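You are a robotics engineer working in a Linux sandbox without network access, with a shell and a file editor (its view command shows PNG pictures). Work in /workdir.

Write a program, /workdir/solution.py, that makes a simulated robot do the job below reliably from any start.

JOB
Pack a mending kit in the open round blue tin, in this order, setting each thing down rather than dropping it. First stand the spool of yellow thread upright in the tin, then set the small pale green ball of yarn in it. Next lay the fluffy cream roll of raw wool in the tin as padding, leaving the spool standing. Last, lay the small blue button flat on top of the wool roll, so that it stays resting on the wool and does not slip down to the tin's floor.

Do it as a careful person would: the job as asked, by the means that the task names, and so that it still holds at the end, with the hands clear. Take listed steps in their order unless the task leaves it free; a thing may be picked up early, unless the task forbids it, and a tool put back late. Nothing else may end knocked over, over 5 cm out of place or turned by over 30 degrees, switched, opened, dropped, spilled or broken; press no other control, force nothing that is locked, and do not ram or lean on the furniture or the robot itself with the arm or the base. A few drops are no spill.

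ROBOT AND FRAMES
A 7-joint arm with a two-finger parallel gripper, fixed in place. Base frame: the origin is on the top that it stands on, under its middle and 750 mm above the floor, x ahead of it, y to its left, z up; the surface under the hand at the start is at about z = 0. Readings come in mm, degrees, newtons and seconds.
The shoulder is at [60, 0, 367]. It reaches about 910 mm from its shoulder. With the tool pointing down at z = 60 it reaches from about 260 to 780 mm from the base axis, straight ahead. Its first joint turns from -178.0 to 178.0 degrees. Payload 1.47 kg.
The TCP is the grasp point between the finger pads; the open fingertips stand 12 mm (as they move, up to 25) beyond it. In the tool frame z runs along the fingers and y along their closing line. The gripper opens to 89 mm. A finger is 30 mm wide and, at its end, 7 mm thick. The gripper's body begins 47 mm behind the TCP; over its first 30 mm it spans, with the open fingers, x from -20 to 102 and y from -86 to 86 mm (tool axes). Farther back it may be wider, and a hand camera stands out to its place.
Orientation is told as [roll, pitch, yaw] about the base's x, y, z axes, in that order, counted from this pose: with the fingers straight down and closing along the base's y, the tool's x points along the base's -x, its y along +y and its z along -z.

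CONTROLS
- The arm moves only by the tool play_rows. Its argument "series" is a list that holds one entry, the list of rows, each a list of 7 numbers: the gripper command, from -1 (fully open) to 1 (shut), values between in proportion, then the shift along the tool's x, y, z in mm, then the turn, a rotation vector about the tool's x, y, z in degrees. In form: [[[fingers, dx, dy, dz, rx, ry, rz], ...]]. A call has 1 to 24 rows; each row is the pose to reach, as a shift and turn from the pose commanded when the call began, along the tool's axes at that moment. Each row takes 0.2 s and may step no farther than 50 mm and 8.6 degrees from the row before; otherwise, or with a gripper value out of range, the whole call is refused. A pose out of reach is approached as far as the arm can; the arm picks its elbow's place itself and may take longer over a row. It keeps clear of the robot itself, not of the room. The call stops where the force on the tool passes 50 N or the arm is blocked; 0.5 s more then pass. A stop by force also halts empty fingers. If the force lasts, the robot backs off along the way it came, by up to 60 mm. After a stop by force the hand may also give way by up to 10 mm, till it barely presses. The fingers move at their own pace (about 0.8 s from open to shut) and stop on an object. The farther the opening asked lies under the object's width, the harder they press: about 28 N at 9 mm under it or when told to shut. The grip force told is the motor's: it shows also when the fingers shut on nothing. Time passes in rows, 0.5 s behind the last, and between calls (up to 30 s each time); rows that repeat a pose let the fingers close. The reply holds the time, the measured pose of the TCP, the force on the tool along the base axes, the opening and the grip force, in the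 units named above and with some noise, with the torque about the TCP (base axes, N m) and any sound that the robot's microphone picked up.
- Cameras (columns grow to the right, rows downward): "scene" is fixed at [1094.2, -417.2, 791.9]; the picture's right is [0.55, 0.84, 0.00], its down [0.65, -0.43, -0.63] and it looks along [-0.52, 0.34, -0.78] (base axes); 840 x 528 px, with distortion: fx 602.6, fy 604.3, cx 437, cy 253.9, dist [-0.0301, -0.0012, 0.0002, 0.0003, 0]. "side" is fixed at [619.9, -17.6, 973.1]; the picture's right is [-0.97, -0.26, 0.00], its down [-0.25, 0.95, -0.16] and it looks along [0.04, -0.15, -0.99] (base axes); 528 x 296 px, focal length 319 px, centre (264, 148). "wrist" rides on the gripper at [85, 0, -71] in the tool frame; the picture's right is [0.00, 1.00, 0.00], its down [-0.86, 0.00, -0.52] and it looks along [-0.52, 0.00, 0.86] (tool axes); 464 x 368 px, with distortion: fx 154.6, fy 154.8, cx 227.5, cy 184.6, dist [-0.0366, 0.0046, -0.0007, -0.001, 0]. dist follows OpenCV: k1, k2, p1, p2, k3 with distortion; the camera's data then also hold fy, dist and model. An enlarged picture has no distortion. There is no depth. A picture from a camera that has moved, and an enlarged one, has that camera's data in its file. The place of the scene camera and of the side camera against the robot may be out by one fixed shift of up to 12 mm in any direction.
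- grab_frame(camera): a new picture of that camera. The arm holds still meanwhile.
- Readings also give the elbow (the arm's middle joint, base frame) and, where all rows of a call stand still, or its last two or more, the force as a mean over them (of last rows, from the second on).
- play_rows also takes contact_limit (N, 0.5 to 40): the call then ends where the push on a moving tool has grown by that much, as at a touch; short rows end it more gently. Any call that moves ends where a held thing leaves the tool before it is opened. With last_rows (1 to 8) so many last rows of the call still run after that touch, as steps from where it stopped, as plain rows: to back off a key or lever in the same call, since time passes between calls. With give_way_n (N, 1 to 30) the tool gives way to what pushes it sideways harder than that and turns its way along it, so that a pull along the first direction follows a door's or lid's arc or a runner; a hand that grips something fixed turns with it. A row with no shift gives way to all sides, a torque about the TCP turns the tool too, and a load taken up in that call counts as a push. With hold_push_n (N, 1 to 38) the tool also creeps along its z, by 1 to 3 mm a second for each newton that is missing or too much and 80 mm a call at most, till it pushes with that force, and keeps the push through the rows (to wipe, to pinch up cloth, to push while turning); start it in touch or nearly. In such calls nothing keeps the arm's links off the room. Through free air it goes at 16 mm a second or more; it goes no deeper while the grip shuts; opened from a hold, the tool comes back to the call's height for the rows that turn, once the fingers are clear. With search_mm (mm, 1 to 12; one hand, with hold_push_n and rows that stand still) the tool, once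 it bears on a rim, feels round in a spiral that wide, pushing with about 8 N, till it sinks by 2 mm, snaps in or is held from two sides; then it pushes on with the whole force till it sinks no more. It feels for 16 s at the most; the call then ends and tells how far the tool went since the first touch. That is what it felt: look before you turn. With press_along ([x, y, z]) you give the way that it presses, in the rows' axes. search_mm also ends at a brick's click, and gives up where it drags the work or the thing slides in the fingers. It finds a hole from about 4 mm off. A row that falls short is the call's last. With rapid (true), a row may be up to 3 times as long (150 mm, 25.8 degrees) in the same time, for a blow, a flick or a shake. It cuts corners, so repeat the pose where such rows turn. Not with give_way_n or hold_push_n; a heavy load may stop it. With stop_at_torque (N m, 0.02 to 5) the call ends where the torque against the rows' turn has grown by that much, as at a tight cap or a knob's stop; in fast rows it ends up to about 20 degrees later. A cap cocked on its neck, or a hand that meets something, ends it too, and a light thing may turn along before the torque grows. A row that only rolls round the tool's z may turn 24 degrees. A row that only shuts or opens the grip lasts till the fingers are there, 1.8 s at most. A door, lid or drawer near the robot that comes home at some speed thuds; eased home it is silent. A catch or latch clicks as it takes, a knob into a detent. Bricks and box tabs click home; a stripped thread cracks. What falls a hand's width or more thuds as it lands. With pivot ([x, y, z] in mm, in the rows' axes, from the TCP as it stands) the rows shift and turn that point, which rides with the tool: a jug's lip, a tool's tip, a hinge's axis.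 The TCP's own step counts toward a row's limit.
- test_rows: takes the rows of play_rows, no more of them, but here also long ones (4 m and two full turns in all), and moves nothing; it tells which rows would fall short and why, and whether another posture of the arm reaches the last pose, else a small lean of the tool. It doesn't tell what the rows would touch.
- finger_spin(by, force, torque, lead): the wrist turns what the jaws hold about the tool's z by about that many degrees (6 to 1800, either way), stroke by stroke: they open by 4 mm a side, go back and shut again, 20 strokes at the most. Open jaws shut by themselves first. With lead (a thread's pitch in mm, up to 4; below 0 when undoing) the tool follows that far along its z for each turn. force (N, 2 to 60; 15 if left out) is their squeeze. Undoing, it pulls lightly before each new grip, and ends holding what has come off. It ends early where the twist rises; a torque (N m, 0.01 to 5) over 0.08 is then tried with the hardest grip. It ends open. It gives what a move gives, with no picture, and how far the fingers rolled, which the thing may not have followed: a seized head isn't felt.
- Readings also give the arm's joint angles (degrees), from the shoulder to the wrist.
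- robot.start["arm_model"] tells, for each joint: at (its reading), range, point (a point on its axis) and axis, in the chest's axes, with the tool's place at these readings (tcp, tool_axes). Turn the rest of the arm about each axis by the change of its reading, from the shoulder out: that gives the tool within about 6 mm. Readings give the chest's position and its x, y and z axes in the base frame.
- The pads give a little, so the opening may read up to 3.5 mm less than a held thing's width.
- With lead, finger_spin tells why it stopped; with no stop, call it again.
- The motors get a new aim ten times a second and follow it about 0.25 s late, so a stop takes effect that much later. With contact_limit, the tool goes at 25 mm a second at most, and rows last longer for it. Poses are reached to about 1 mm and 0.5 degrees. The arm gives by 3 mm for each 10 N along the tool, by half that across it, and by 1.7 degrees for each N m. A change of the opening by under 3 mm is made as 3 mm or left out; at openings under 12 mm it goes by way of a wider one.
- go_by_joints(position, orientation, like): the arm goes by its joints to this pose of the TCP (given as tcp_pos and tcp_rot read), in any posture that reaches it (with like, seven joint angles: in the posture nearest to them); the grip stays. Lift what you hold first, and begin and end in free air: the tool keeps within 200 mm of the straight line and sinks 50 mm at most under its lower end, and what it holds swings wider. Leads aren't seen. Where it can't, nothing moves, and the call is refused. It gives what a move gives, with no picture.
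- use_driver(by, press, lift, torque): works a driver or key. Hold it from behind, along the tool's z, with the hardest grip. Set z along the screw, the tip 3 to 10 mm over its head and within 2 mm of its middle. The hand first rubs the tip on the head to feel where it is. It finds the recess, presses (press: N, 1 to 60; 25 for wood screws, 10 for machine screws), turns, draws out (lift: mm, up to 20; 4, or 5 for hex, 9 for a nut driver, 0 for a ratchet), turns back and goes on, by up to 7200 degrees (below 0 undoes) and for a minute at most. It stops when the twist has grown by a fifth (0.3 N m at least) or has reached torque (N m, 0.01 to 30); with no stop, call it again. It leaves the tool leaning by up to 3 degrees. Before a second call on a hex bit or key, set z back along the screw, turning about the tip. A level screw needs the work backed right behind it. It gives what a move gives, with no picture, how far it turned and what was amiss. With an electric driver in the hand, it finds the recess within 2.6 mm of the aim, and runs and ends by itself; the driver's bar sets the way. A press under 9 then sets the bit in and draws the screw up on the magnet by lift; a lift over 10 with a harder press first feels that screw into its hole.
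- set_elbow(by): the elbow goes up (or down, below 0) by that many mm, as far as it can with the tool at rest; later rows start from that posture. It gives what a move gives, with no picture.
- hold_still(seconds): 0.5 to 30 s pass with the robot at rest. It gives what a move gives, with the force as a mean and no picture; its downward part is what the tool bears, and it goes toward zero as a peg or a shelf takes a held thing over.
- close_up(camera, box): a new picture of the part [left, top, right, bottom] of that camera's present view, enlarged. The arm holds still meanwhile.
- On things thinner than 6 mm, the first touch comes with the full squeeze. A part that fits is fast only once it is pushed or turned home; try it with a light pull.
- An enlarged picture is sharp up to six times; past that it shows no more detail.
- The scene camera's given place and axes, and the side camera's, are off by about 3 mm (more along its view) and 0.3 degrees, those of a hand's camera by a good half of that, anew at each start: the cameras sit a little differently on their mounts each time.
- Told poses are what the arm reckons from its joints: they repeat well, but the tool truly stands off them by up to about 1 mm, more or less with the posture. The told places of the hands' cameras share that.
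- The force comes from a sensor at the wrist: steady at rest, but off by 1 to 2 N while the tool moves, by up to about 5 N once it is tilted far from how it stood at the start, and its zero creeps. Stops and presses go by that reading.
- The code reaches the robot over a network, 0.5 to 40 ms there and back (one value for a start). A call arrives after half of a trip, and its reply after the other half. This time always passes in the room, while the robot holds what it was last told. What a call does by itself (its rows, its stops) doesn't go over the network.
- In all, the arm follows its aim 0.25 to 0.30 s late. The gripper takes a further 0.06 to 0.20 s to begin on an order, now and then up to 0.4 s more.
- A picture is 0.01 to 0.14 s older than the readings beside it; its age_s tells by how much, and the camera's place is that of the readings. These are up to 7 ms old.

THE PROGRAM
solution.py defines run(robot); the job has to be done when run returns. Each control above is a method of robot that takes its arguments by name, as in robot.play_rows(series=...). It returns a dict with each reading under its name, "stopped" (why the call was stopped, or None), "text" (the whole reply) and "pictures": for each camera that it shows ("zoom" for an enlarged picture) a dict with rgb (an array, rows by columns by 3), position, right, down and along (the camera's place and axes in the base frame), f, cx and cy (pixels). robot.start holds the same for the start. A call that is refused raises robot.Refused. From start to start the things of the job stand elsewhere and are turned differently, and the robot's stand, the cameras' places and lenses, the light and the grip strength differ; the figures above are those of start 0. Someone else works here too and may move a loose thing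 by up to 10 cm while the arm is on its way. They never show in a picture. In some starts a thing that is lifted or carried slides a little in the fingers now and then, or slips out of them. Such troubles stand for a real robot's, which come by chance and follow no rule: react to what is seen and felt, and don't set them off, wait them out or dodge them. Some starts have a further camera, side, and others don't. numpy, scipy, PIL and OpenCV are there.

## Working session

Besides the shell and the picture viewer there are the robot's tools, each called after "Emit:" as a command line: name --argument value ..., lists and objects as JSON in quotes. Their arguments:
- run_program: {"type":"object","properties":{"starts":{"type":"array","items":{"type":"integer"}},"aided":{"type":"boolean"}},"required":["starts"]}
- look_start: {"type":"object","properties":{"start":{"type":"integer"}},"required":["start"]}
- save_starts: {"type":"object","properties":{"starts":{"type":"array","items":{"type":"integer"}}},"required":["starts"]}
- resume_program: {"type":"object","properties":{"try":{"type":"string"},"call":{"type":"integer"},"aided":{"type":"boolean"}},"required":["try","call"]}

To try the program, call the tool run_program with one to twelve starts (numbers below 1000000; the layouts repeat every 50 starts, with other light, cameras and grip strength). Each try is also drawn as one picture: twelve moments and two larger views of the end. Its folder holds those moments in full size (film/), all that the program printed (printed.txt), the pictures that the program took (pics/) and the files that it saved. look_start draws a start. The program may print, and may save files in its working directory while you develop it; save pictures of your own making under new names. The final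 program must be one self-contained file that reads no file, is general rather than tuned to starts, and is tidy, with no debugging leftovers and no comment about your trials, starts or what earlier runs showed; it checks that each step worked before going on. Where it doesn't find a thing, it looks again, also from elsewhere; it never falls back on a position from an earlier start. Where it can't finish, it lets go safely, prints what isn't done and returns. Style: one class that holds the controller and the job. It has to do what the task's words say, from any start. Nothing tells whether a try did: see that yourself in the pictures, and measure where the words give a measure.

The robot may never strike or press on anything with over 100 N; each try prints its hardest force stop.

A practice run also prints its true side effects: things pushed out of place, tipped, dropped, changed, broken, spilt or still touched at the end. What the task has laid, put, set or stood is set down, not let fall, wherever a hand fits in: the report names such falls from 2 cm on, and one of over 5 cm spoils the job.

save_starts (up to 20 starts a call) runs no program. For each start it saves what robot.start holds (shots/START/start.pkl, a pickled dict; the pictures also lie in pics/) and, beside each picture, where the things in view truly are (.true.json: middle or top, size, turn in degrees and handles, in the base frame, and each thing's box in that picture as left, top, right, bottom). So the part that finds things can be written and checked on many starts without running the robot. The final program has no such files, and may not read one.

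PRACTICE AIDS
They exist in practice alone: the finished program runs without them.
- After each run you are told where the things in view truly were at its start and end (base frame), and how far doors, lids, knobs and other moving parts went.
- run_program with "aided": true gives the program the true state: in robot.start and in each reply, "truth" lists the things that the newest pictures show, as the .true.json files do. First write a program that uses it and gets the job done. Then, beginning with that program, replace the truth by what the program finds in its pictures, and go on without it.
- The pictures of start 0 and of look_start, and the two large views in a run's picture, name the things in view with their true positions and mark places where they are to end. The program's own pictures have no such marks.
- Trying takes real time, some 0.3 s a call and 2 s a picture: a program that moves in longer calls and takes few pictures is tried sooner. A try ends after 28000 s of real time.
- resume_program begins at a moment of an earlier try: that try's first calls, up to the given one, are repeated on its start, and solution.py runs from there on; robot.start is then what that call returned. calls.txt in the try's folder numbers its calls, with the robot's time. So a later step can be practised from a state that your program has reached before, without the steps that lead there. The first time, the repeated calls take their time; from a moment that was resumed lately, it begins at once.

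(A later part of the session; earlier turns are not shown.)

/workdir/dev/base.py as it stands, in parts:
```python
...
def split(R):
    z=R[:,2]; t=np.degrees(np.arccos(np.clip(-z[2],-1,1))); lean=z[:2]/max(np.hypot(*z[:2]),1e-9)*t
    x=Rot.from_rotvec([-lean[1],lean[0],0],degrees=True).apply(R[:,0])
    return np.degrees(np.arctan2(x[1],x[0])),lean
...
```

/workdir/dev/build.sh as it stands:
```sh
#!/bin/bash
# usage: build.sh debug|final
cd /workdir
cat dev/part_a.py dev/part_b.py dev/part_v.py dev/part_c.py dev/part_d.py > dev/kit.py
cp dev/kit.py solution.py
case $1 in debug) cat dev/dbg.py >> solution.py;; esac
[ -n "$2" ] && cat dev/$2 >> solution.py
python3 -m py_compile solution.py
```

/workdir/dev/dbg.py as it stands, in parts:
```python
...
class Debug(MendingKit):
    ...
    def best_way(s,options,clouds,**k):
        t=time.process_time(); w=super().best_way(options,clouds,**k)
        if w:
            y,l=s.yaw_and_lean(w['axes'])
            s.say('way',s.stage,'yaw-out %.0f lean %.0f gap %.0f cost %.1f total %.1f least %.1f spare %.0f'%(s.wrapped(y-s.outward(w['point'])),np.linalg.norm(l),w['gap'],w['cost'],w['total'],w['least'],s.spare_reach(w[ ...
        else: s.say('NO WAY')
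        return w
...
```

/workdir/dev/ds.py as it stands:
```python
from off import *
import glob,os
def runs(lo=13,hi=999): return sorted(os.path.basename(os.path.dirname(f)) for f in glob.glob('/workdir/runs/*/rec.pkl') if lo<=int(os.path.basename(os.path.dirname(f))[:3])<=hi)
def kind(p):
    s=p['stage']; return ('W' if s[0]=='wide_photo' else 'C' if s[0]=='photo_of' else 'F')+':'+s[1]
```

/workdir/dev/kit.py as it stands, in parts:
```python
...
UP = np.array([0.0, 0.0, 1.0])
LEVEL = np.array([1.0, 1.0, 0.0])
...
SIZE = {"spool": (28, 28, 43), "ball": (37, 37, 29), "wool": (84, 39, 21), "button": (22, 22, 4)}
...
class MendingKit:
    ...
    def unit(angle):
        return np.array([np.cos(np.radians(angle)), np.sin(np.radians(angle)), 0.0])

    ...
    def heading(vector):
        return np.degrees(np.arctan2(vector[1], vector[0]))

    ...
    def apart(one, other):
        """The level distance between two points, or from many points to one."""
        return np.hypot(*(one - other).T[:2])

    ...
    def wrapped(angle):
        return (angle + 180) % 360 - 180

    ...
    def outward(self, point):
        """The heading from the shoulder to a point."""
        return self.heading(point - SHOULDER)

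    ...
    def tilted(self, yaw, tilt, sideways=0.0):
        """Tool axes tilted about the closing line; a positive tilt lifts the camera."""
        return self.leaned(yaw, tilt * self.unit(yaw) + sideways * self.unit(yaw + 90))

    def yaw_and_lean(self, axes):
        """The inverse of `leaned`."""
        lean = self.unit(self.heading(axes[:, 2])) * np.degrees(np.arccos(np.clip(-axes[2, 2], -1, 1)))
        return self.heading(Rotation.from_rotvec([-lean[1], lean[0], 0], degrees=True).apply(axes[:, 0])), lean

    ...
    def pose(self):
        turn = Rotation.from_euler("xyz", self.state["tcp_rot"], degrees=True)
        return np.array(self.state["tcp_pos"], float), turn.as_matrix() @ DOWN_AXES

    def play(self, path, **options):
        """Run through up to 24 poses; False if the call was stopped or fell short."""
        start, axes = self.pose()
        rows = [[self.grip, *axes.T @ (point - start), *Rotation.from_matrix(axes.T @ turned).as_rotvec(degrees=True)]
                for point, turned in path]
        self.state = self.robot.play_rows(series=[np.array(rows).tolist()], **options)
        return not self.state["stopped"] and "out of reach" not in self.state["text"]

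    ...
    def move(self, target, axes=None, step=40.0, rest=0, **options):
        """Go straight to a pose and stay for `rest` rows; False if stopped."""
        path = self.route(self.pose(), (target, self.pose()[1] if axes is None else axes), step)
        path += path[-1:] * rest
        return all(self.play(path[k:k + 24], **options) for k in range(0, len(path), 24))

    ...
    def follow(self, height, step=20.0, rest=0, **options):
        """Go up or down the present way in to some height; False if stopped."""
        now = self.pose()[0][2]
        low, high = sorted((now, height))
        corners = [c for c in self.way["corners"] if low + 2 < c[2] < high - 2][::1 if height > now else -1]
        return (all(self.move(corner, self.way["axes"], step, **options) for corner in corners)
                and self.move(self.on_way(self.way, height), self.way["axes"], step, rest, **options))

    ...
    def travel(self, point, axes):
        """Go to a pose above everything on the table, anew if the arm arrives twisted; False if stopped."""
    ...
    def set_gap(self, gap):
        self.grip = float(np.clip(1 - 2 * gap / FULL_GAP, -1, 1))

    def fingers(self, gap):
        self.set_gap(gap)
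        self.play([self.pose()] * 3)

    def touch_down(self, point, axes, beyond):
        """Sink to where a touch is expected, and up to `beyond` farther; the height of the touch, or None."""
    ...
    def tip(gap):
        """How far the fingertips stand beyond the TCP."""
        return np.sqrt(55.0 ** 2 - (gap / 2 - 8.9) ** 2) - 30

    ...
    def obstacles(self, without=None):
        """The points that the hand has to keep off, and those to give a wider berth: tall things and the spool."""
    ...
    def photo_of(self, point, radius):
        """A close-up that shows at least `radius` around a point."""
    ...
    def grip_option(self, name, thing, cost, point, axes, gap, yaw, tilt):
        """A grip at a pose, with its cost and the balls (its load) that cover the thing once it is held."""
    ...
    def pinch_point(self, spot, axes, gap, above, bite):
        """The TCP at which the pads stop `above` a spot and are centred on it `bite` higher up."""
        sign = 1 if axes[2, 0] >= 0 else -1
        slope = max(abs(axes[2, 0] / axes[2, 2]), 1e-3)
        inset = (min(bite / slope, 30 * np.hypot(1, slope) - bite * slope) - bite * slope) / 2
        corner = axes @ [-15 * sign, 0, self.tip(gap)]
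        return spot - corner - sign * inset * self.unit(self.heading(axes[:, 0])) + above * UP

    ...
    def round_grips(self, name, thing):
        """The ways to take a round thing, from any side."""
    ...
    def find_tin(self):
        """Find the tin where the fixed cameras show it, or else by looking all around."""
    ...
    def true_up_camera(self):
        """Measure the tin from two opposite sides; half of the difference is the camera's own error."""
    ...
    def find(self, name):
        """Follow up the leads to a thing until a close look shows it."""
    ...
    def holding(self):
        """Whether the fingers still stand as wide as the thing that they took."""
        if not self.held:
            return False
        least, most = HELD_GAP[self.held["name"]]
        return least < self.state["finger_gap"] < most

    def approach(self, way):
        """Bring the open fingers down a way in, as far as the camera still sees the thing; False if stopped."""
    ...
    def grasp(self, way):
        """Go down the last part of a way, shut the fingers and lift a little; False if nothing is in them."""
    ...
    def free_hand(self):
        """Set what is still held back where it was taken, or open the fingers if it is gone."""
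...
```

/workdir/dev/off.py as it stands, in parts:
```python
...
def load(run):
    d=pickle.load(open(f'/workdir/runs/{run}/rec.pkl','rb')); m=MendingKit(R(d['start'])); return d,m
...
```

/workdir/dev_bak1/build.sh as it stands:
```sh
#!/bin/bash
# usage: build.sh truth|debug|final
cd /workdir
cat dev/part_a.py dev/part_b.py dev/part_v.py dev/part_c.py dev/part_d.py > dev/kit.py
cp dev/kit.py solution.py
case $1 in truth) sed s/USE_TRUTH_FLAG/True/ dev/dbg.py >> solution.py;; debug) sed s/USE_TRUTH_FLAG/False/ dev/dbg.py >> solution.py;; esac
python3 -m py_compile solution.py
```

```bash
cd /workdir; grep -v "REL" runs/039_start160/log.txt | sed -n '/spot wool/,$p' | cut -c1-200
```

```text
427.5   spot wool pic 0 400 [480.8 454.5   4. ] 44 sure n 3 err [-3.2 -3.5] cpu 5.5
435.3   spot wool pic 21 130 [482.5 458.9   4. ] 44 sure n 2 err [-1.5  0.9] cpu 1.3
435.3   spot wool pic 22 15 [484.3 458.6   4. ] 43 sure n 1 err [0.3 0.6] cpu 0.5
446.4   spot button pic 0 400 [462.1 348.6   4. ] 0 sure n 1 err [-0.9 -0.4] cpu 0.8
449.7   spot button pic 30 130 NONE true [463. 349.   4.] cpu 0.1
451.4   spot button pic 31 130 [462.  351.4   4. ] 0 sure n 1 err [-1.   2.4] cpu 0.1
451.4   spot button pic 32 15 [461.7 351.1   4. ] 0 sure n 1 err [-1.3  2.1] cpu 0.0
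460.6 way button yaw-out -136 lean 24 gap 34 cost 1.9 total 36.6 least -2.8 spare 105 [461.5 348.8  32.9] lift 40 back 0 cpu 14.1 [6148, 61]
489.5 STOP [461.4, 349.8, 107.7] [0.0, -0.4, 0.8] stopped in row 7: the force on the tool changed by as much a
489.5 PICK button False gap 33.6 ([462.0, 349.0, 6.0], 54.0, 180)
498.8   spot button pic 40 130 [462.7 351.8   4. ] 0 sure n 1 err [0.7 2.8] cpu 0.2
498.8   spot button pic 41 15 [462.6 351.5   4. ] 0 sure n 1 err [0.6 2.5] cpu 0.0
508.5 way button yaw-out 40 lean 28 gap 34 cost 3.7 total 37.0 least -2.5 spare 84 [462.5 350.9  33.1] lift 40 back 0 cpu 14.8 [5265, 56]
535.0 STOP [462.2, 351.1, 107.4] [-0.7, -0.1, 0.1] stopped in row 7: the force on the tool changed by as much a
535.0 PICK button False gap 33.6 ([462.0, 349.0, 6.0], 54.0, 180)
541.1   spot button pic 49 130 [461.8 351.6   4. ] 0 sure n 1 err [-0.2  2.6] cpu 0.2
541.1   spot button pic 50 15 [462.  351.8   4. ] 0 sure n 1 err [0.  2.8] cpu 0.1
550.6 way button yaw-out -137 lean 48 gap 34 cost 5.4 total 39.9 least -2.7 spare 9 [462.7 360.1  31.8] lift 40 back 0 cpu 13.1 [5447, 56]
579.5 STOP [462.7, 360.8, 98.4] [-1.1, -1.3, -0.2] stopped in row 9: the force on the tool changed by as much a
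579.5 PICK button False gap 33.6 ([462.0, 348.0, 6.0], 54.0, 180)
589.4   spot button pic 58 130 [461.6 351.    4. ] 0 sure n 1 err [-0.4  3. ] cpu 0.1
589.4   spot button pic 59 15 [461.8 351.5   4. ] 0 sure n 1 err [-0.2  3.5] cpu 0.0
598.6 way button yaw-out -136 lean 24 gap 34 cost 5.9 total 40.3 least -2.7 spare 105 [461.6 349.2  32.9] lift 40 back 0 cpu 11.7 [5343, 54]
625.1 STOP [461.4, 350.5, 107.5] [-0.3, -0.6, 0.4] stopped in row 7: the force on the tool changed by as much a
625.1 PICK button False gap 33.6 ([462.0, 348.0, 6.0], 54.0, 180)
634.5   spot button pic 67 130 [461.8 351.2   4. ] 0 sure n 1 err [-0.2  3.2] cpu 0.1
634.5   spot button pic 68 15 [461.8 351.4   4. ] 0 sure n 1 err [-0.2  3.4] cpu 0.0
643.7 way button yaw-out 49 lean 48 gap 34 cost 5.0 total 42.1 least -3.2 spare 199 [461.7 343.   31.8] lift 40 back 0 cpu 12.0 [5608, 59]
678.2 STOP [461.7, 343.4, 102.9] [0.4, 1.2, 0.3] stopped in row 8: the force on the tool changed by as much a
678.2 PICK button False gap 33.6 ([462.0, 348.0, 6.0], 54.0, 180)
684.2   spot button pic 76 130 [460.9 350.5   4. ] 0 sure n 1 err [-1.1  2.5] cpu 0.1
684.2   spot button pic 77 15 [461.2 350.6   4. ] 0 sure n 1 err [-0.8  2.6] cpu 0.0
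693.4 way button yaw-out 24 lean 51 gap 34 cost 5.5 total 42.5 least -3.2 spare 165 [457.2 341.9  31.4] lift 40 back 0 cpu 12.0 [5239, 56]
725.1 STOP [457.0, 343.6, 106.1] [0.8, 2.2, 1.1] stopped in row 7: the force on the tool changed by as much a
725.1 PICK button False gap 33.6 ([462.0, 347.0, 6.0], 54.0, 180)
730.0   spot button pic 85 130 [461.1 350.3   4. ] 0 sure n 1 err [-0.9  3.3] cpu 0.2
730.0   spot button pic 86 15 [461.1 349.9   4. ] 0 sure n 1 err [-0.9  2.9] cpu 0.0
739.0 way button yaw-out 57 lean 48 gap 34 cost 9.0 total 42.1 least -2.5 spare 216 [462.1 341.6  31.8] lift 40 back 0 cpu 13.3 [4732, 56]
764.2 STOP [462.8, 342.8, 105.4] [1.1, 2.0, 0.7] stopped in row 8: the force on the tool changed by as much a
764.2 PICK button False gap 33.6 ([461.0, 347.0, 6.0], 54.0, 180)
```

```bash
cd /workdir; python3 - <<'E'
import re,glob,collections
out=[]
for f in sorted(glob.glob('runs/0[2-3]*/log.txt')):
    L=open(f).read().split('\n'); held=False
    for i,l in enumerate(L):
        g=re.search(r' way (\w+) .*total (\S+) least (\S+)',l)
        if g and float(g[3])<2:
            nxt=next((x for x in L[i+1:] if ' PICK ' in x or ' PUT ' in x or ' way ' in x),'')
            stop=any('STOP' in x for x in L[i+1:L.index(nxt)]) if nxt else None
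            out.append((float(g[3]),f.split('/')[1],g[1],g[2],' '.join(nxt.split()[1:4]),stop))
for o in sorted(out): print(o)
E
```

```text
(-12.7, '030_start102', 'spool', '168.6', 'PICK spool False', False)
(-12.6, '030_start102', 'spool', '168.2', 'PICK spool False', False)
(-12.6, '030_start102', 'spool', '170.9', 'PICK spool False', False)
(-12.5, '030_start102', 'spool', '166.4', 'PICK spool False', False)
(-12.3, '030_start102', 'spool', '166.7', 'PICK spool False', False)
(-12.0, '030_start102', 'spool', '163.1', 'PICK spool False', False)
(-11.4, '030_start86', 'wool', '91.2', 'PUT wool False', False)
(-8.8, '030_start86', 'wool', '105.1', 'PUT wool False', False)
(-6.9, '030_start86', 'wool', '96.6', 'PUT wool False', False)
(-6.2, '021_start30', 'spool', '95.8', 'PICK spool False', False)
(-5.9, '030_start86', 'wool', '84.0', 'PUT wool False', False)
(-5.8, '030_start86', 'wool', '107.5', 'PUT wool False', False)
(-5.7, '030_start86', 'wool', '68.2', 'PUT wool False', False)
(-5.6, '021_start30', 'spool', '90.6', 'PICK spool False', False)
(-4.6, '027_start88', 'spool', '106.5', 'PICK spool False', False)
(-4.4, '021_start30', 'spool', '83.9', 'PICK spool False', False)
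(-4.2, '021_start30', 'spool', '88.8', 'PICK spool False', False)
(-4.2, '030_start86', 'wool', '66.6', 'PUT wool False', False)
(-3.7, '021_start30', 'spool', '81.3', 'PICK spool False', True)
(-3.2, '039_start160', 'button', '42.1', 'PICK button False', True)
(-3.2, '039_start160', 'button', '42.5', 'PICK button False', True)
(-2.9, '021_start30', 'spool', '77.3', 'PICK spool False', True)
(-2.8, '021_start32', 'button', '24.9', 'PICK button True', False)
(-2.8, '039_start160', 'button', '36.6', 'PICK button False', True)
(-2.7, '039_start160', 'button', '39.9', 'PICK button False', True)
(-2.7, '039_start160', 'button', '40.3', 'PICK button False', True)
(-2.5, '039_start160', 'button', '37.0', 'PICK button False', True)
(-2.5, '039_start160', 'button', '42.1', 'PICK button False', True)
(-2.4, '027_start88', 'spool', '77.0', 'PICK spool False', True)
(-2.4, '027_start88', 'spool', '82.6', 'PICK spool False', True)
(-2.2, '030_start82', 'wool', '28.1', 'PUT wool True', False)
(-1.8, '027_start88', 'spool', '90.5', 'PICK spool True', False)
(-1.2, '028_start59', 'spool', '87.7', 'PICK spool True', False)
(-1.2, '035_start154', 'button', '19.5', 'PICK button True', False)
(-0.1, '030_start105', 'wool', '20.0', 'PUT wool True', False)
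(0.2, '020_start24', 'button', '14.2', 'PICK button True', False)
(0.6, '033_start127', 'ball', '13.7', 'PICK ball True', False)
(0.9, '028_start63', 'button', '28.6', 'PICK button True', False)
(0.9, '033_start120', 'ball', '11.6', 'PICK ball True', False)
(1.0, '028_start59', 'spool', '18.1', 'PUT spool True', False)
(1.0, '030_start104', 'ball', '13.1', 'PICK ball True', False)
(1.1, '028_start59', 'spool', '17.7', 'way spool yaw-out', False)
(1.1, '034_start136', 'button', '12.3', 'PICK button False', True)
(1.1, '035_start154', 'ball', '12.6', 'PICK ball True', False)
(1.3, '032_start118', 'ball', '10.7', 'PICK ball True', False)
(1.3, '034_start137', 'ball', '10.2', 'PICK ball True', False)
(1.4, '020_start19', 'ball', '9.9', 'PICK ball True', False)
(1.4, '033_start125', 'ball', '11.5', 'PICK ball True', False)
(1.5, '028_start60', 'ball', '10.2', 'PICK ball True', False)
(1.5, '029_start68', 'ball', '10.0', 'PICK ball True', False)
(1.5, '035_start157', 'ball', '9.6', 'PICK ball True', False)
(1.6, '020_start21', 'ball', '9.4', 'PICK ball True', False)
(1.6, '022_start29', 'ball', '9.5', 'PICK ball True', False)
(1.6, '034_start130', 'ball', '9.5', 'PICK ball True', False)
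(1.6, '035_start156', 'ball', '9.4', 'PICK ball True', False)
(1.7, '022_start38', 'ball', '9.7', 'PICK ball True', False)
(1.7, '027_start70', 'ball', '11.4', 'PICK ball True', False)
(1.7, '034_start132', 'ball', '11.3', 'PICK ball True', False)
(1.7, '034_start136', 'ball', '9.4', 'PICK ball True', False)
(1.8, '032_start108', 'ball', '9.1', 'PICK ball True', False)
(1.8, '034_start134', 'ball', '9.3', 'PICK ball True', False)
(1.9, '020_start17', 'ball', '8.7', 'PICK ball True', False)
(1.9, '027_start88', 'ball', '8.8', 'PICK ball True', False)
(1.9, '032_start114', 'ball', '9.3', 'PICK ball True', False)
(1.9, '033_start124', 'ball', '8.7', 'PICK ball True', False)
(1.9, '033_start126', 'ball', '10.9', 'PICK ball True', False)
```

```bash
cd /workdir/dev; rm -rf ../dev_bak4; mkdir ../dev_bak4; cp part_*.py dbg.py build.sh ../dev_bak4/; cat > z14.py <<'E'
from ds import *
import time
d,m=load('039_start160'); m.tin=np.array([470.6,431.5,0]); m.state=dict(m.state)
m.packed=dict(spool=dict(at=np.array([413,468,4.]),yaw=0),ball=dict(at=np.array([502.5,401.5,4.]),yaw=0),wool=dict(at=np.array([484,458.,4.]),yaw=44))
m.clutter=[c for c in d['calls'] if c[1]=='button'][0][4]
def presses(self,thing,inset):
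    spot = thing["at"] + inset * self.unit(self.heading(self.tin - thing["at"])) + SIZE["button"][2] * UP
    for yaw, tilt, sideways in itertools.product(self.outward(spot) + np.arange(-160, 161, 10), (-12,0,12, 24, 36), (-40, -30, -20,-10,0,10, 20, 30, 40)):
        axes = self.tilted(yaw, tilt, sideways)
        corner = min((axes @ [x, y, self.tip(0)] for x in (-15, 15) for y in (-7, 7)), key=lambda c: c[2])
        yield dict(self.grip_option("button", thing, abs(sideways)/20, spot - corner, axes, 0, yaw, tilt),yaw=yaw,side=sideways)
for a in range(0,360,45):
  for inset in (4,7):
    th=dict(at=m.tin+81*m.unit(a-95)+4*UP,yaw=0)
    t=time.time(); w=m.best_way(presses(m,th,inset),m.obstacles())
    print(a,inset,th['at'].round(),w and ('rel yaw %.0f tilt %d side %d total %.1f least %.1f'%(m.wrapped(w['yaw']-a+95),w['tilt'],w['side'],w['total'],w['least']),w['corners'].round().tolist()),round(time.time()-t,1))
for R in (45,50,55,60,65,70):
  for a in (-115,-95):
    th=dict(at=m.tin+R*m.unit(a)+4*UP,yaw=0)
    w=m.best_way(m.round_grips('button',th),m.obstacles())
    print(R,a,w and 'tilt %d total %.1f least %.1f'%(w['tilt'],w['total'],w['least']))
E
OMP_NUM_THREADS=1 timeout 500 python3 z14.py
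```

```text
0 4 [464. 351.   4.] ('rel yaw -154 tilt 0 side 20 total 19.7 least -4.4', [[460.0, 369.0, 33.0], [460.0, 369.0, 73.0], [471.0, 374.0, 106.0], [471.0, 374.0, 250.0]]) 9.8
0 7 [464. 351.   4.] ('rel yaw -153 tilt 0 side 20 total 16.2 least -3.7', [[460.0, 372.0, 33.0], [460.0, 372.0, 73.0], [471.0, 377.0, 106.0], [471.0, 377.0, 250.0]]) 9.7
45 4 [523. 369.   4.] ('rel yaw 9 tilt 24 side 0 total 38.4 least -3.1', [[528.0, 375.0, 36.0], [528.0, 375.0, 76.0], [528.0, 375.0, 76.0], [528.0, 375.0, 250.0]]) 8.5
45 7 [523. 369.   4.] ('rel yaw 99 tilt 0 side -30 total 31.9 least -3.8', [[504.0, 367.0, 33.0], [504.0, 367.0, 73.0], [491.0, 379.0, 103.0], [491.0, 379.0, 250.0]]) 8.4
90 4 [551. 424.   4.] ('rel yaw -34 tilt 0 side 20 total 23.9 least -4.8', [[535.0, 433.0, 33.0], [535.0, 433.0, 73.0], [527.0, 424.0, 106.0], [527.0, 424.0, 250.0]]) 7.4
90 7 [551. 424.   4.] ('rel yaw 136 tilt 0 side -30 total 16.6 least -3.6', [[530.0, 432.0, 33.0], [530.0, 432.0, 73.0], [517.0, 421.0, 103.0], [517.0, 421.0, 250.0]]) 7.5
135 4 [533. 484.   4.] ('rel yaw -104 tilt 0 side 30 total 32.9 least -5.7', [[531.0, 465.0, 33.0], [531.0, 465.0, 73.0], [515.0, 457.0, 103.0], [515.0, 457.0, 250.0]]) 6.8
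135 7 [533. 484.   4.] ('rel yaw -94 tilt 0 side 30 total 29.9 least -3.7', [[531.0, 463.0, 33.0], [531.0, 463.0, 73.0], [517.0, 453.0, 103.0], [517.0, 453.0, 250.0]]) 6.9
180 4 [478. 512.   4.] ('rel yaw -24 tilt 0 side 20 total 23.1 least -4.3', [[471.0, 494.0, 33.0], [471.0, 494.0, 73.0], [502.0, 477.0, 84.0], [502.0, 477.0, 250.0]]) 8.5
180 7 [478. 512.   4.] ('rel yaw -35 tilt 0 side 20 total 19.8 least -4.3', [[469.0, 493.0, 33.0], [469.0, 493.0, 73.0], [496.0, 470.0, 84.0], [496.0, 470.0, 250.0]]) 8.5
225 4 [419. 494.   4.] ('rel yaw -86 tilt 0 side 30 total 61.8 least -5.8', [[436.0, 496.0, 33.0], [436.0, 496.0, 73.0], [448.0, 484.0, 103.0], [448.0, 484.0, 250.0]]) 8.9
225 7 [419. 494.   4.] ('rel yaw -77 tilt 0 side 40 total 51.8 least -3.3', [[440.0, 494.0, 31.0], [440.0, 494.0, 71.0], [458.0, 481.0, 98.0], [458.0, 481.0, 250.0]]) 9.0
270 4 [390. 439.   4.] ('rel yaw 98 tilt 0 side -30 total 35.0 least -6.0', [[401.0, 424.0, 33.0], [401.0, 424.0, 73.0], [418.0, 424.0, 103.0], [418.0, 424.0, 250.0]]) 8.2
270 7 [390. 439.   4.] ('rel yaw 117 tilt 0 side -30 total 27.1 least -3.9', [[408.0, 426.0, 33.0], [408.0, 426.0, 73.0], [424.0, 433.0, 103.0], [424.0, 433.0, 250.0]]) 7.4
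315 4 [409. 379.   4.] ('rel yaw -153 tilt 0 side 20 total 19.1 least -4.2', [[419.0, 395.0, 33.0], [419.0, 395.0, 73.0], [430.0, 391.0, 106.0], [430.0, 391.0, 250.0]]) 8.5
315 7 [409. 379.   4.] ('rel yaw -133 tilt 0 side 30 total 15.6 least -3.7', [[421.0, 399.0, 33.0], [421.0, 399.0, 73.0], [438.0, 398.0, 103.0], [438.0, 398.0, 250.0]]) 9.0
45 -115 tilt -12 total 0.7 least 10.6
45 -95 tilt -12 total 8.3 least 2.9
50 -115 tilt 12 total 1.1 least 8.6
50 -95 tilt 18 total 6.8 least 4.1
55 -115 tilt 28 total 2.9 least 7.9
55 -95 tilt -12 total 6.1 least 3.7
60 -115 tilt 32 total 7.0 least 5.1
60 -95 tilt 28 total 11.2 least 3.6
65 -115 tilt 32 total 17.6 least 1.4
65 -95 tilt 28 total 17.7 least 1.2
70 -115 tilt -23 total 31.0 least -1.4
70 -95 tilt 24 total 28.8 least -1.4
```

```bash
cd /workdir/dev; cat > exp10.py <<'E'

def trial(s,tilt,n=5):
    thing=s.find('button'); s.last_seen['button']=thing['at']
    way=s.best_way((g for g in s.round_grips('button',thing) if g['tilt']==tilt and abs(g['roll'])<130),s.obstacles(),keep=8)
    if not way or way['least']<1: print(tilt,'no room'); return
    if not(s.approach(way) and s.grasp(way)): print(tilt,'no grasp',s.state['finger_gap']); s.free_hand(); return
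    def rel():
        t=s.true['button']; p,a=s.pose(); return '%s t%s g%.1f'%(np.round(a.T@(t['centre']-p),1).tolist(),t.get('tilt'),s.state['finger_gap'])
    out=[rel()]
    s.follow(190); p,a=s.pose(); s.way=None; yaw=s.yaw_and_lean(a)[0]; turn=-120 if way['roll']>0 else 120; lost=False
    for k in range(n):
        for q,ax in ((p+100*s.unit(s.heading(s.tin-p)),s.tilted(yaw+turn,tilt)),(p,a)):
            if not s.move(q,ax,step=25,rest=3) or not s.holding(): lost=True; break
        if lost: out.append('LOST in %d'%k); break
        out.append('g%.1f'%s.state['finger_gap'])
    out.append(rel()); print('tilt',tilt,' '.join(out))
    s.free_hand()
def run(robot):
    s=Debug(robot)
    try:
        s.tin=s.find_tin(); s.true_up_camera()
        for tilt in TL: trial(s,tilt); s.failed_grips=[]
    except RuntimeError as e: print(e)
    finally: open('log.txt','w').write('\n'.join(s.log)+'\n')
TL=(-6,12,28,6,-12,36,0)
E
./build.sh debug exp10.py
```

```text
(no output)
```

Emit:
run_program --starts '[0,3,5,7]' --aided true

```text
start 0: the program ran to its end; ended at 245 s after 163 calls; force stops 0; side effects: none; picture: runs/040_start0/film.png
truly, at the start (base frame, mm): thread spool middle [876.0, -224.0, 22.0], turned -80.0 degrees; bobbin tin middle [672.0, -63.0, 43.0], turned -45.0 degrees; small green yarn ball middle [722.0, 196.0, 14.0]; roll of raw wool middle [741.0, -359.0, 11.0], turned -116.0 degrees; button middle [825.0, -149.0, 2.0], turned -158.0 degrees; sanding block middle [502.0, -92.0, 15.0], turned -41.0 degrees; warp thread middle [426.0, 175.0, 23.0]; warp thread middle [424.0, 179.0, 23.0]; warp thread middle [421.0, 184.0, 23.0]; warp thread middle [418.0, 189.0, 23.0]; warp thread middle [415.0, 194.0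, 23.0]; warp thread middle [413.0, 198.0, 23.0]; warp thread middle [410.0, 203.0, 23.0]; warp thread middle [407.0, 207.0, 23.0]; warp thread middle [404.0, 212.0, 23.0]; warp thread middle [401.0, 216.0, 23.0]
truly, at the end (base frame, mm): thread spool middle [876.0, -224.0, 22.0], turned -80.0 degrees; bobbin tin middle [672.0, -63.0, 43.0], turned -45.0 degrees; small green yarn ball middle [722.0, 196.0, 14.0]; roll of raw wool middle [741.0, -359.0, 11.0], turned -116.0 degrees; button middle [824.0, -149.0, 2.0], turned -153.0 degrees; waxing sponge middle [608.0, -197.0, 14.0]; sanding block middle [502.0, -92.0, 15.0], turned -41.0 degrees; thread spool middle [796.0, -180.0, 22.0], turned -45.0 degrees; wide shed stick middle [481.0, -205.0, 4.0], turned -45.0 degrees; thread spool middle [866.0, -109.0, 22.0], turned 35.0 degrees; thick straw skein middle [832.0, 63.0, 27.0]; white skein middle [717.0, 127.0, 19.0]; small red skein middle [815.0, 90.0, 8.0]
truly, parts that move: licker-in roller turns from 0 (shut) to 360 (open) degrees: 0 at the start, 0 to 0 on the way, 0 at the end; drum carder crank turns from 0 (shut) to 360 (open) degrees: 0 at the start, 0 to 0 on the way, 0 at the end
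-6 no room
12 no room
tilt 28 [-14.4, 0.6, 23.4] t0 g21.5 g21.5 g21.5 g21.5 g21.5 g21.5 [-15.7, 0.3, 23.1] t1 g21.5
6 no room
-12 no room
36 no room
0 no room

start 3: the program ran to its end; ended at 748 s after 336 calls; force stops 0; side effects: none; picture: runs/040_start3/film.png
truly, at the start (base frame, mm): thread spool middle [716.0, 471.0, 22.0], turned -74.0 degrees; bobbin tin middle [470.0, 430.0, 43.0], turned 0.0 degrees; small green yarn ball middle [322.0, 649.0, 14.0]; roll of raw wool middle [719.0, 240.0, 11.0], turned -27.0 degrees; button middle [671.0, 171.0, 2.0], turned -125.0 degrees; warp thread middle [128.0, 425.0, 23.0]; warp thread middle [123.0, 426.0, 23.0]; warp thread middle [117.0, 428.0, 23.0]; warp thread middle [113.0, 429.0, 23.0]; warp thread middle [107.0, 430.0, 23.0]; warp thread middle [102.0, 432.0, 23.0]; warp thread middle [96.0, 433.0, 23.0]; warp thread middle [92.0, 434.0, 23.0]; warp thread middle [86.0, 436.0, 23.0]; warp thread middle [81.0, 437.0, 23.0]; warp thread middle [75.0, 435.0, 23.0]
truly, at the end (base frame, mm): thread spool middle [716.0, 471.0, 22.0], turned -74.0 degrees; bobbin tin middle [470.0, 430.0, 43.0], turned 0.0 degrees; small green yarn ball middle [322.0, 649.0, 14.0]; roll of raw wool middle [719.0, 240.0, 11.0], turned -27.0 degrees; button middle [618.0, 203.0, 2.0], turned -131.0 degrees; waxing sponge middle [520.0, 290.0, 14.0]; wide shed stick middle [435.0, 195.0, 4.0], turned 0.0 degrees; thread spool middle [640.0, 435.0, 22.0], turned 0.0 degrees; sanding block middle [370.0, 290.0, 15.0], turned 4.0 degrees; licker-in roller middle [878.0, 336.0, 79.0], turned to 0.0 degrees (shut 0.0, open 360.0); thread spool middle [640.0, 535.0, 22.0], turned 80.0 degrees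; drum carder crank middle [883.0, 440.0, 106.0], turned to 0.0 degrees (shut 0.0, open 360.0); grey and orange skein middle [584.0, 649.0, 17.0]; thick straw skein middle [494.0, 633.0, 27.0]
truly, parts that move: licker-in roller turns from 0 (shut) to 360 (open) degrees: 0 at the start, 0 to 0 on the way, 0 at the end; drum carder crank turns from 0 (shut) to 360 (open) degrees: 0 at the start, 0 to 0 on the way, 0 at the end
tilt -6 [8.0, 0.8, 23.8] t1 g21.9 g21.9 g21.9 g21.9 g21.9 g21.9 [8.2, 0.6, 23.6] t0 g21.9
tilt 12 [-11.0, 0.4, 23.8] t0 g21.9 g21.9 g21.9 g21.9 g21.9 g21.9 [-10.9, 0.9, 23.5] t0 g21.9
28 no grasp 0.0
tilt 6 [-7.4, 0.5, 24.3] t0 g21.9 g21.9 g21.9 g21.9 g21.9 g21.9 [-7.8, 0.7, 24.1] t0 g21.9
tilt -12 [11.5, -0.1, 23.4] t0 g21.9 g21.9 g21.9 g21.9 g21.9 g21.9 [11.7, 0.6, 23.7] t0 g21.9
tilt 36 [-14.5, 0.4, 23.1] t0 g21.9 g21.9 g21.9 g21.9 g21.9 g21.6 [-14.8, 0.1, 23.8] t0 g21.6
tilt 0 [-0.7, 0.6, 23.1] t1 g21.6 g21.6 g21.6 g21.6 g21.6 g21.6 [-0.1, 0.5, 22.6] t1 g21.6

start 5: the program ran to its end; ended at 836 s after 369 calls; force stops 0; side effects: none; picture: runs/040_start5/film.png
truly, at the start (base frame, mm): thread spool middle [692.0, 485.0, 22.0], turned -138.0 degrees; bobbin tin middle [470.0, 430.0, 43.0], turned 0.0 degrees; small green yarn ball middle [322.0, 649.0, 14.0]; roll of raw wool middle [714.0, 395.0, 11.0], turned -69.0 degrees; button middle [629.0, 159.0, 2.0], turned -41.0 degrees; warp thread middle [107.0, 430.0, 23.0]; warp thread middle [113.0, 429.0, 23.0]; warp thread middle [102.0, 432.0, 23.0]; warp thread middle [117.0, 428.0, 23.0]; warp thread middle [96.0, 433.0, 23.0]; warp thread middle [123.0, 426.0, 23.0]; warp thread middle [92.0, 434.0, 23.0]; warp thread middle [128.0, 425.0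, 23.0]; warp thread middle [86.0, 436.0, 23.0]; warp thread middle [81.0, 437.0, 23.0]; warp thread middle [69.0, 432.0, 23.0]
truly, at the end (base frame, mm): thread spool middle [692.0, 485.0, 22.0], turned -138.0 degrees; bobbin tin middle [470.0, 430.0, 43.0], turned 0.0 degrees; small green yarn ball middle [322.0, 649.0, 14.0]; roll of raw wool middle [714.0, 395.0, 11.0], turned -69.0 degrees; button middle [627.0, 165.0, 2.0], turned -35.0 degrees; waxing sponge middle [520.0, 290.0, 14.0]; wide shed stick middle [435.0, 195.0, 4.0], turned 0.0 degrees; thread spool middle [640.0, 435.0, 22.0], turned 0.0 degrees; sanding block middle [370.0, 290.0, 15.0], turned 4.0 degrees; licker-in roller middle [878.0, 336.0, 79.0], turned to 0.0 degrees (shut 0.0, open 360.0); thread spool middle [640.0, 535.0, 22.0], turned 80.0 degrees; drum carder crank middle [883.0, 440.0, 106.0], turned to 0.0 degrees (shut 0.0, open 360.0)
truly, parts that move: licker-in roller turns from 0 (shut) to 360 (open) degrees: 0 at the start, 0 to 0 on the way, 0 at the end; drum carder crank turns from 0 (shut) to 360 (open) degrees: 0 at the start, 0 to 0 on the way, 0 at the end
tilt -6 [10.8, -0.3, 24.3] t0 g22.0 g22.0 g22.0 g22.0 g22.0 g22.0 [11.1, 0.4, 23.9] t1 g22.0
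tilt 12 [-12.2, -0.5, 23.7] t1 g21.6 g21.6 g21.6 g21.6 g21.6 g21.6 [-12.5, -0.4, 24.6] t0 g21.6
tilt 28 [-12.6, 0.5, 25.0] t1 g21.2 g21.2 g21.2 g21.2 g21.2 g21.2 [-12.6, 0.5, 24.2] t0 g21.2
tilt 6 [-8.7, 0.2, 24.2] t0 g21.2 g21.2 g21.2 g21.2 g21.2 g21.2 [-9.0, 0.2, 24.6] t0 g21.2
tilt -12 [12.5, -0.2, 23.7] t0 g21.6 g21.6 g21.6 g21.6 g21.6 g21.6 [12.6, 0.1, 23.5] t0 g21.6
tilt 36 [-12.4, -0.2, 24.9] t1 g21.2 g21.2 g21.2 g21.2 g21.2 g21.2 [-13.3, 0.4, 25.5] t0 g21.2
tilt 0 [0.2, -0.5, 23.2] t0 g21.2 g21.2 g21.2 g21.2 g21.2 g21.2 [0.5, -0.2, 23.7] t1 g21.2

start 7: the program ran to its end; ended at 737 s after 342 calls; force stops 0; side effects: button was dropped, not set down; picture: runs/040_start7/film.png
truly, at the start (base frame, mm): thread spool middle [706.0, 473.0, 22.0], turned -152.0 degrees; bobbin tin middle [470.0, 430.0, 43.0], turned 0.0 degrees; small green yarn ball middle [322.0, 649.0, 14.0]; roll of raw wool middle [724.0, 353.0, 11.0], turned -166.0 degrees; button middle [616.0, 198.0, 2.0], turned 54.0 degrees; wide shed stick middle [435.0, 195.0, 4.0], turned 0.0 degrees; waxing sponge middle [520.0, 290.0, 14.0]; sanding block middle [370.0, 290.0, 15.0], turned 4.0 degrees
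truly, at the end (base frame, mm): thread spool middle [706.0, 473.0, 22.0], turned -152.0 degrees; bobbin tin middle [470.0, 430.0, 43.0], turned 0.0 degrees; small green yarn ball middle [322.0, 649.0, 14.0]; roll of raw wool middle [724.0, 353.0, 11.0], turned -166.0 degrees; button middle [670.0, 298.0, 2.0], turned 33.0 degrees; thread spool middle [640.0, 435.0, 22.0], turned 0.0 degrees; waxing sponge middle [520.0, 290.0, 14.0]; licker-in roller middle [878.0, 336.0, 79.0], turned to 0.0 degrees (shut 0.0, open 360.0); thread spool middle [640.0, 535.0, 22.0], turned 80.0 degrees; drum carder crank middle [883.0, 440.0, 106.0], turned to 0.0 degrees (shut 0.0, open 360.0); wide shed stick middle [435.0, 195.0, 4.0], turned 0.0 degrees; sanding block middle [370.0, 290.0, 15.0], turned 4.0 degrees; grey and orange skein middle [584.0, 649.0, 17.0]; thick straw skein middle [494.0, 633.0, 27.0]; small red skein middle [463.0, 639.0, 8.0]; white skein middle [368.0, 597.0, 19.0]
truly, parts that move: licker-in roller turns from 0 (shut) to 360 (open) degrees: 0 at the start, 0 to 0 on the way, 0 at the end; drum carder crank turns from 0 (shut) to 360 (open) degrees: 0 at the start, 0 to 0 on the way, 0 at the end
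tilt -6 [8.3, 1.0, 23.5] t0 g21.9 g21.9 g21.9 g21.9 g21.9 g21.9 [8.6, 0.3, 23.6] t0 g21.9
12 no grasp 0.0
tilt 28 [-12.9, 0.3, 24.1] t1 g21.6 g21.6 g21.2 g21.2 g21.2 LOST in 4 [-58.9, 98.3, 162.7] t109 g0.0
tilt 6 [-7.9, 0.3, 24.4] t180 g21.6 g21.6 g21.6 g21.6 g21.6 g21.6 [-8.3, -0.2, 24.5] t179 g21.6
tilt -12 [11.9, 0.4, 23.8] t180 g21.6 g21.6 g21.6 g21.6 g21.6 g21.6 [11.9, 0.4, 23.4] t180 g21.6
tilt 36 [-12.7, 0.8, 24.5] t180 g21.6 g21.6 g21.6 g21.6 g21.6 g21.6 [-14.1, 0.6, 24.0] t180 g21.6
tilt 0 [0.1, 0.8, 23.4] t180 g21.9 g21.9 g21.9 g21.9 g21.9 g21.9 [0.5, 0.6, 23.3] t180 g21.9
```

```bash
cd /workdir/dev; cat > exp11.py <<'E'

def trial(s,tilt,up,ask,n=6):
    s.photo_of(np.array(s.true['button']['centre'],float),60)
    t=s.true['button']; at=np.array(t['centre'])*LEVEL
    if 5<t['tilt']<175 or t['centre'][2]>3 or s.apart(at,s.home)>110: raise RuntimeError('bad place %s'%t)
    yaw=s.outward(at)-20; axes=s.tilted(yaw,tilt); point=s.pinch_point(at,axes,22,0,1.4)
    s.set_gap(32); s.move(point+25*UP,axes,step=15,rest=2); s.move(point+4*UP,axes,step=4,rest=1)
    touch=s.touch_down(point,axes,4)
    if touch is None: print('no touch'); s.move(point+40*UP); return
    point=point*LEVEL+(touch+up)*UP; s.move(point,axes,rest=2); s.fingers(ask)
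    def rel():
        t=s.true['button']; p,a=s.pose(); return '%s t%s g%.1f f%.0f'%(np.round(a.T@(t['centre']-p),1)[::2].tolist(),t.get('tilt'),s.state['finger_gap'],s.state['grip_force'])
    s.move(point+10*UP,axes,step=4); out=[rel()]
    ok=lambda: s.true['button']['centre'][2]>6
    if not ok(): out.append('NOGRASP')
    else:
        for k in range(n):
            path=[(point+10*UP+8*np.sin(u)*s.unit(yaw),s.tilted(yaw+25*np.sin(u),tilt)) for u in np.linspace(0,2*np.pi,25)[1:]]
            s.play(path)
            if not ok(): out.append('LOST in %d'%k); break
        else: out.append(rel())
    print('tilt',tilt,'up',up,'ask',ask,' '.join(out))
    s.move(point,axes,step=3,rest=1); s.fingers(32); s.move(point+40*UP,axes,step=8)
def run(robot):
    s=Debug(robot)
    try:
        s.tin=s.find_tin(); th=s.find('button'); s.home=th['at']
        s.travel(th['at']+250*UP,s.tilted(s.outward(th['at'])-20,28)); s.move(th['at']+90*UP,step=15)
        for rep in range(2):
            for tilt,up in CASES:
                for ask in ASKS: trial(s,tilt,up,ask)
    except RuntimeError as e: print(e)
CASES=((28,1.0),(28,1.7),(6,1.0),(6,1.7)); ASKS=(0,19)
E
./build.sh debug exp11.py
```

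```text
(no output)
```

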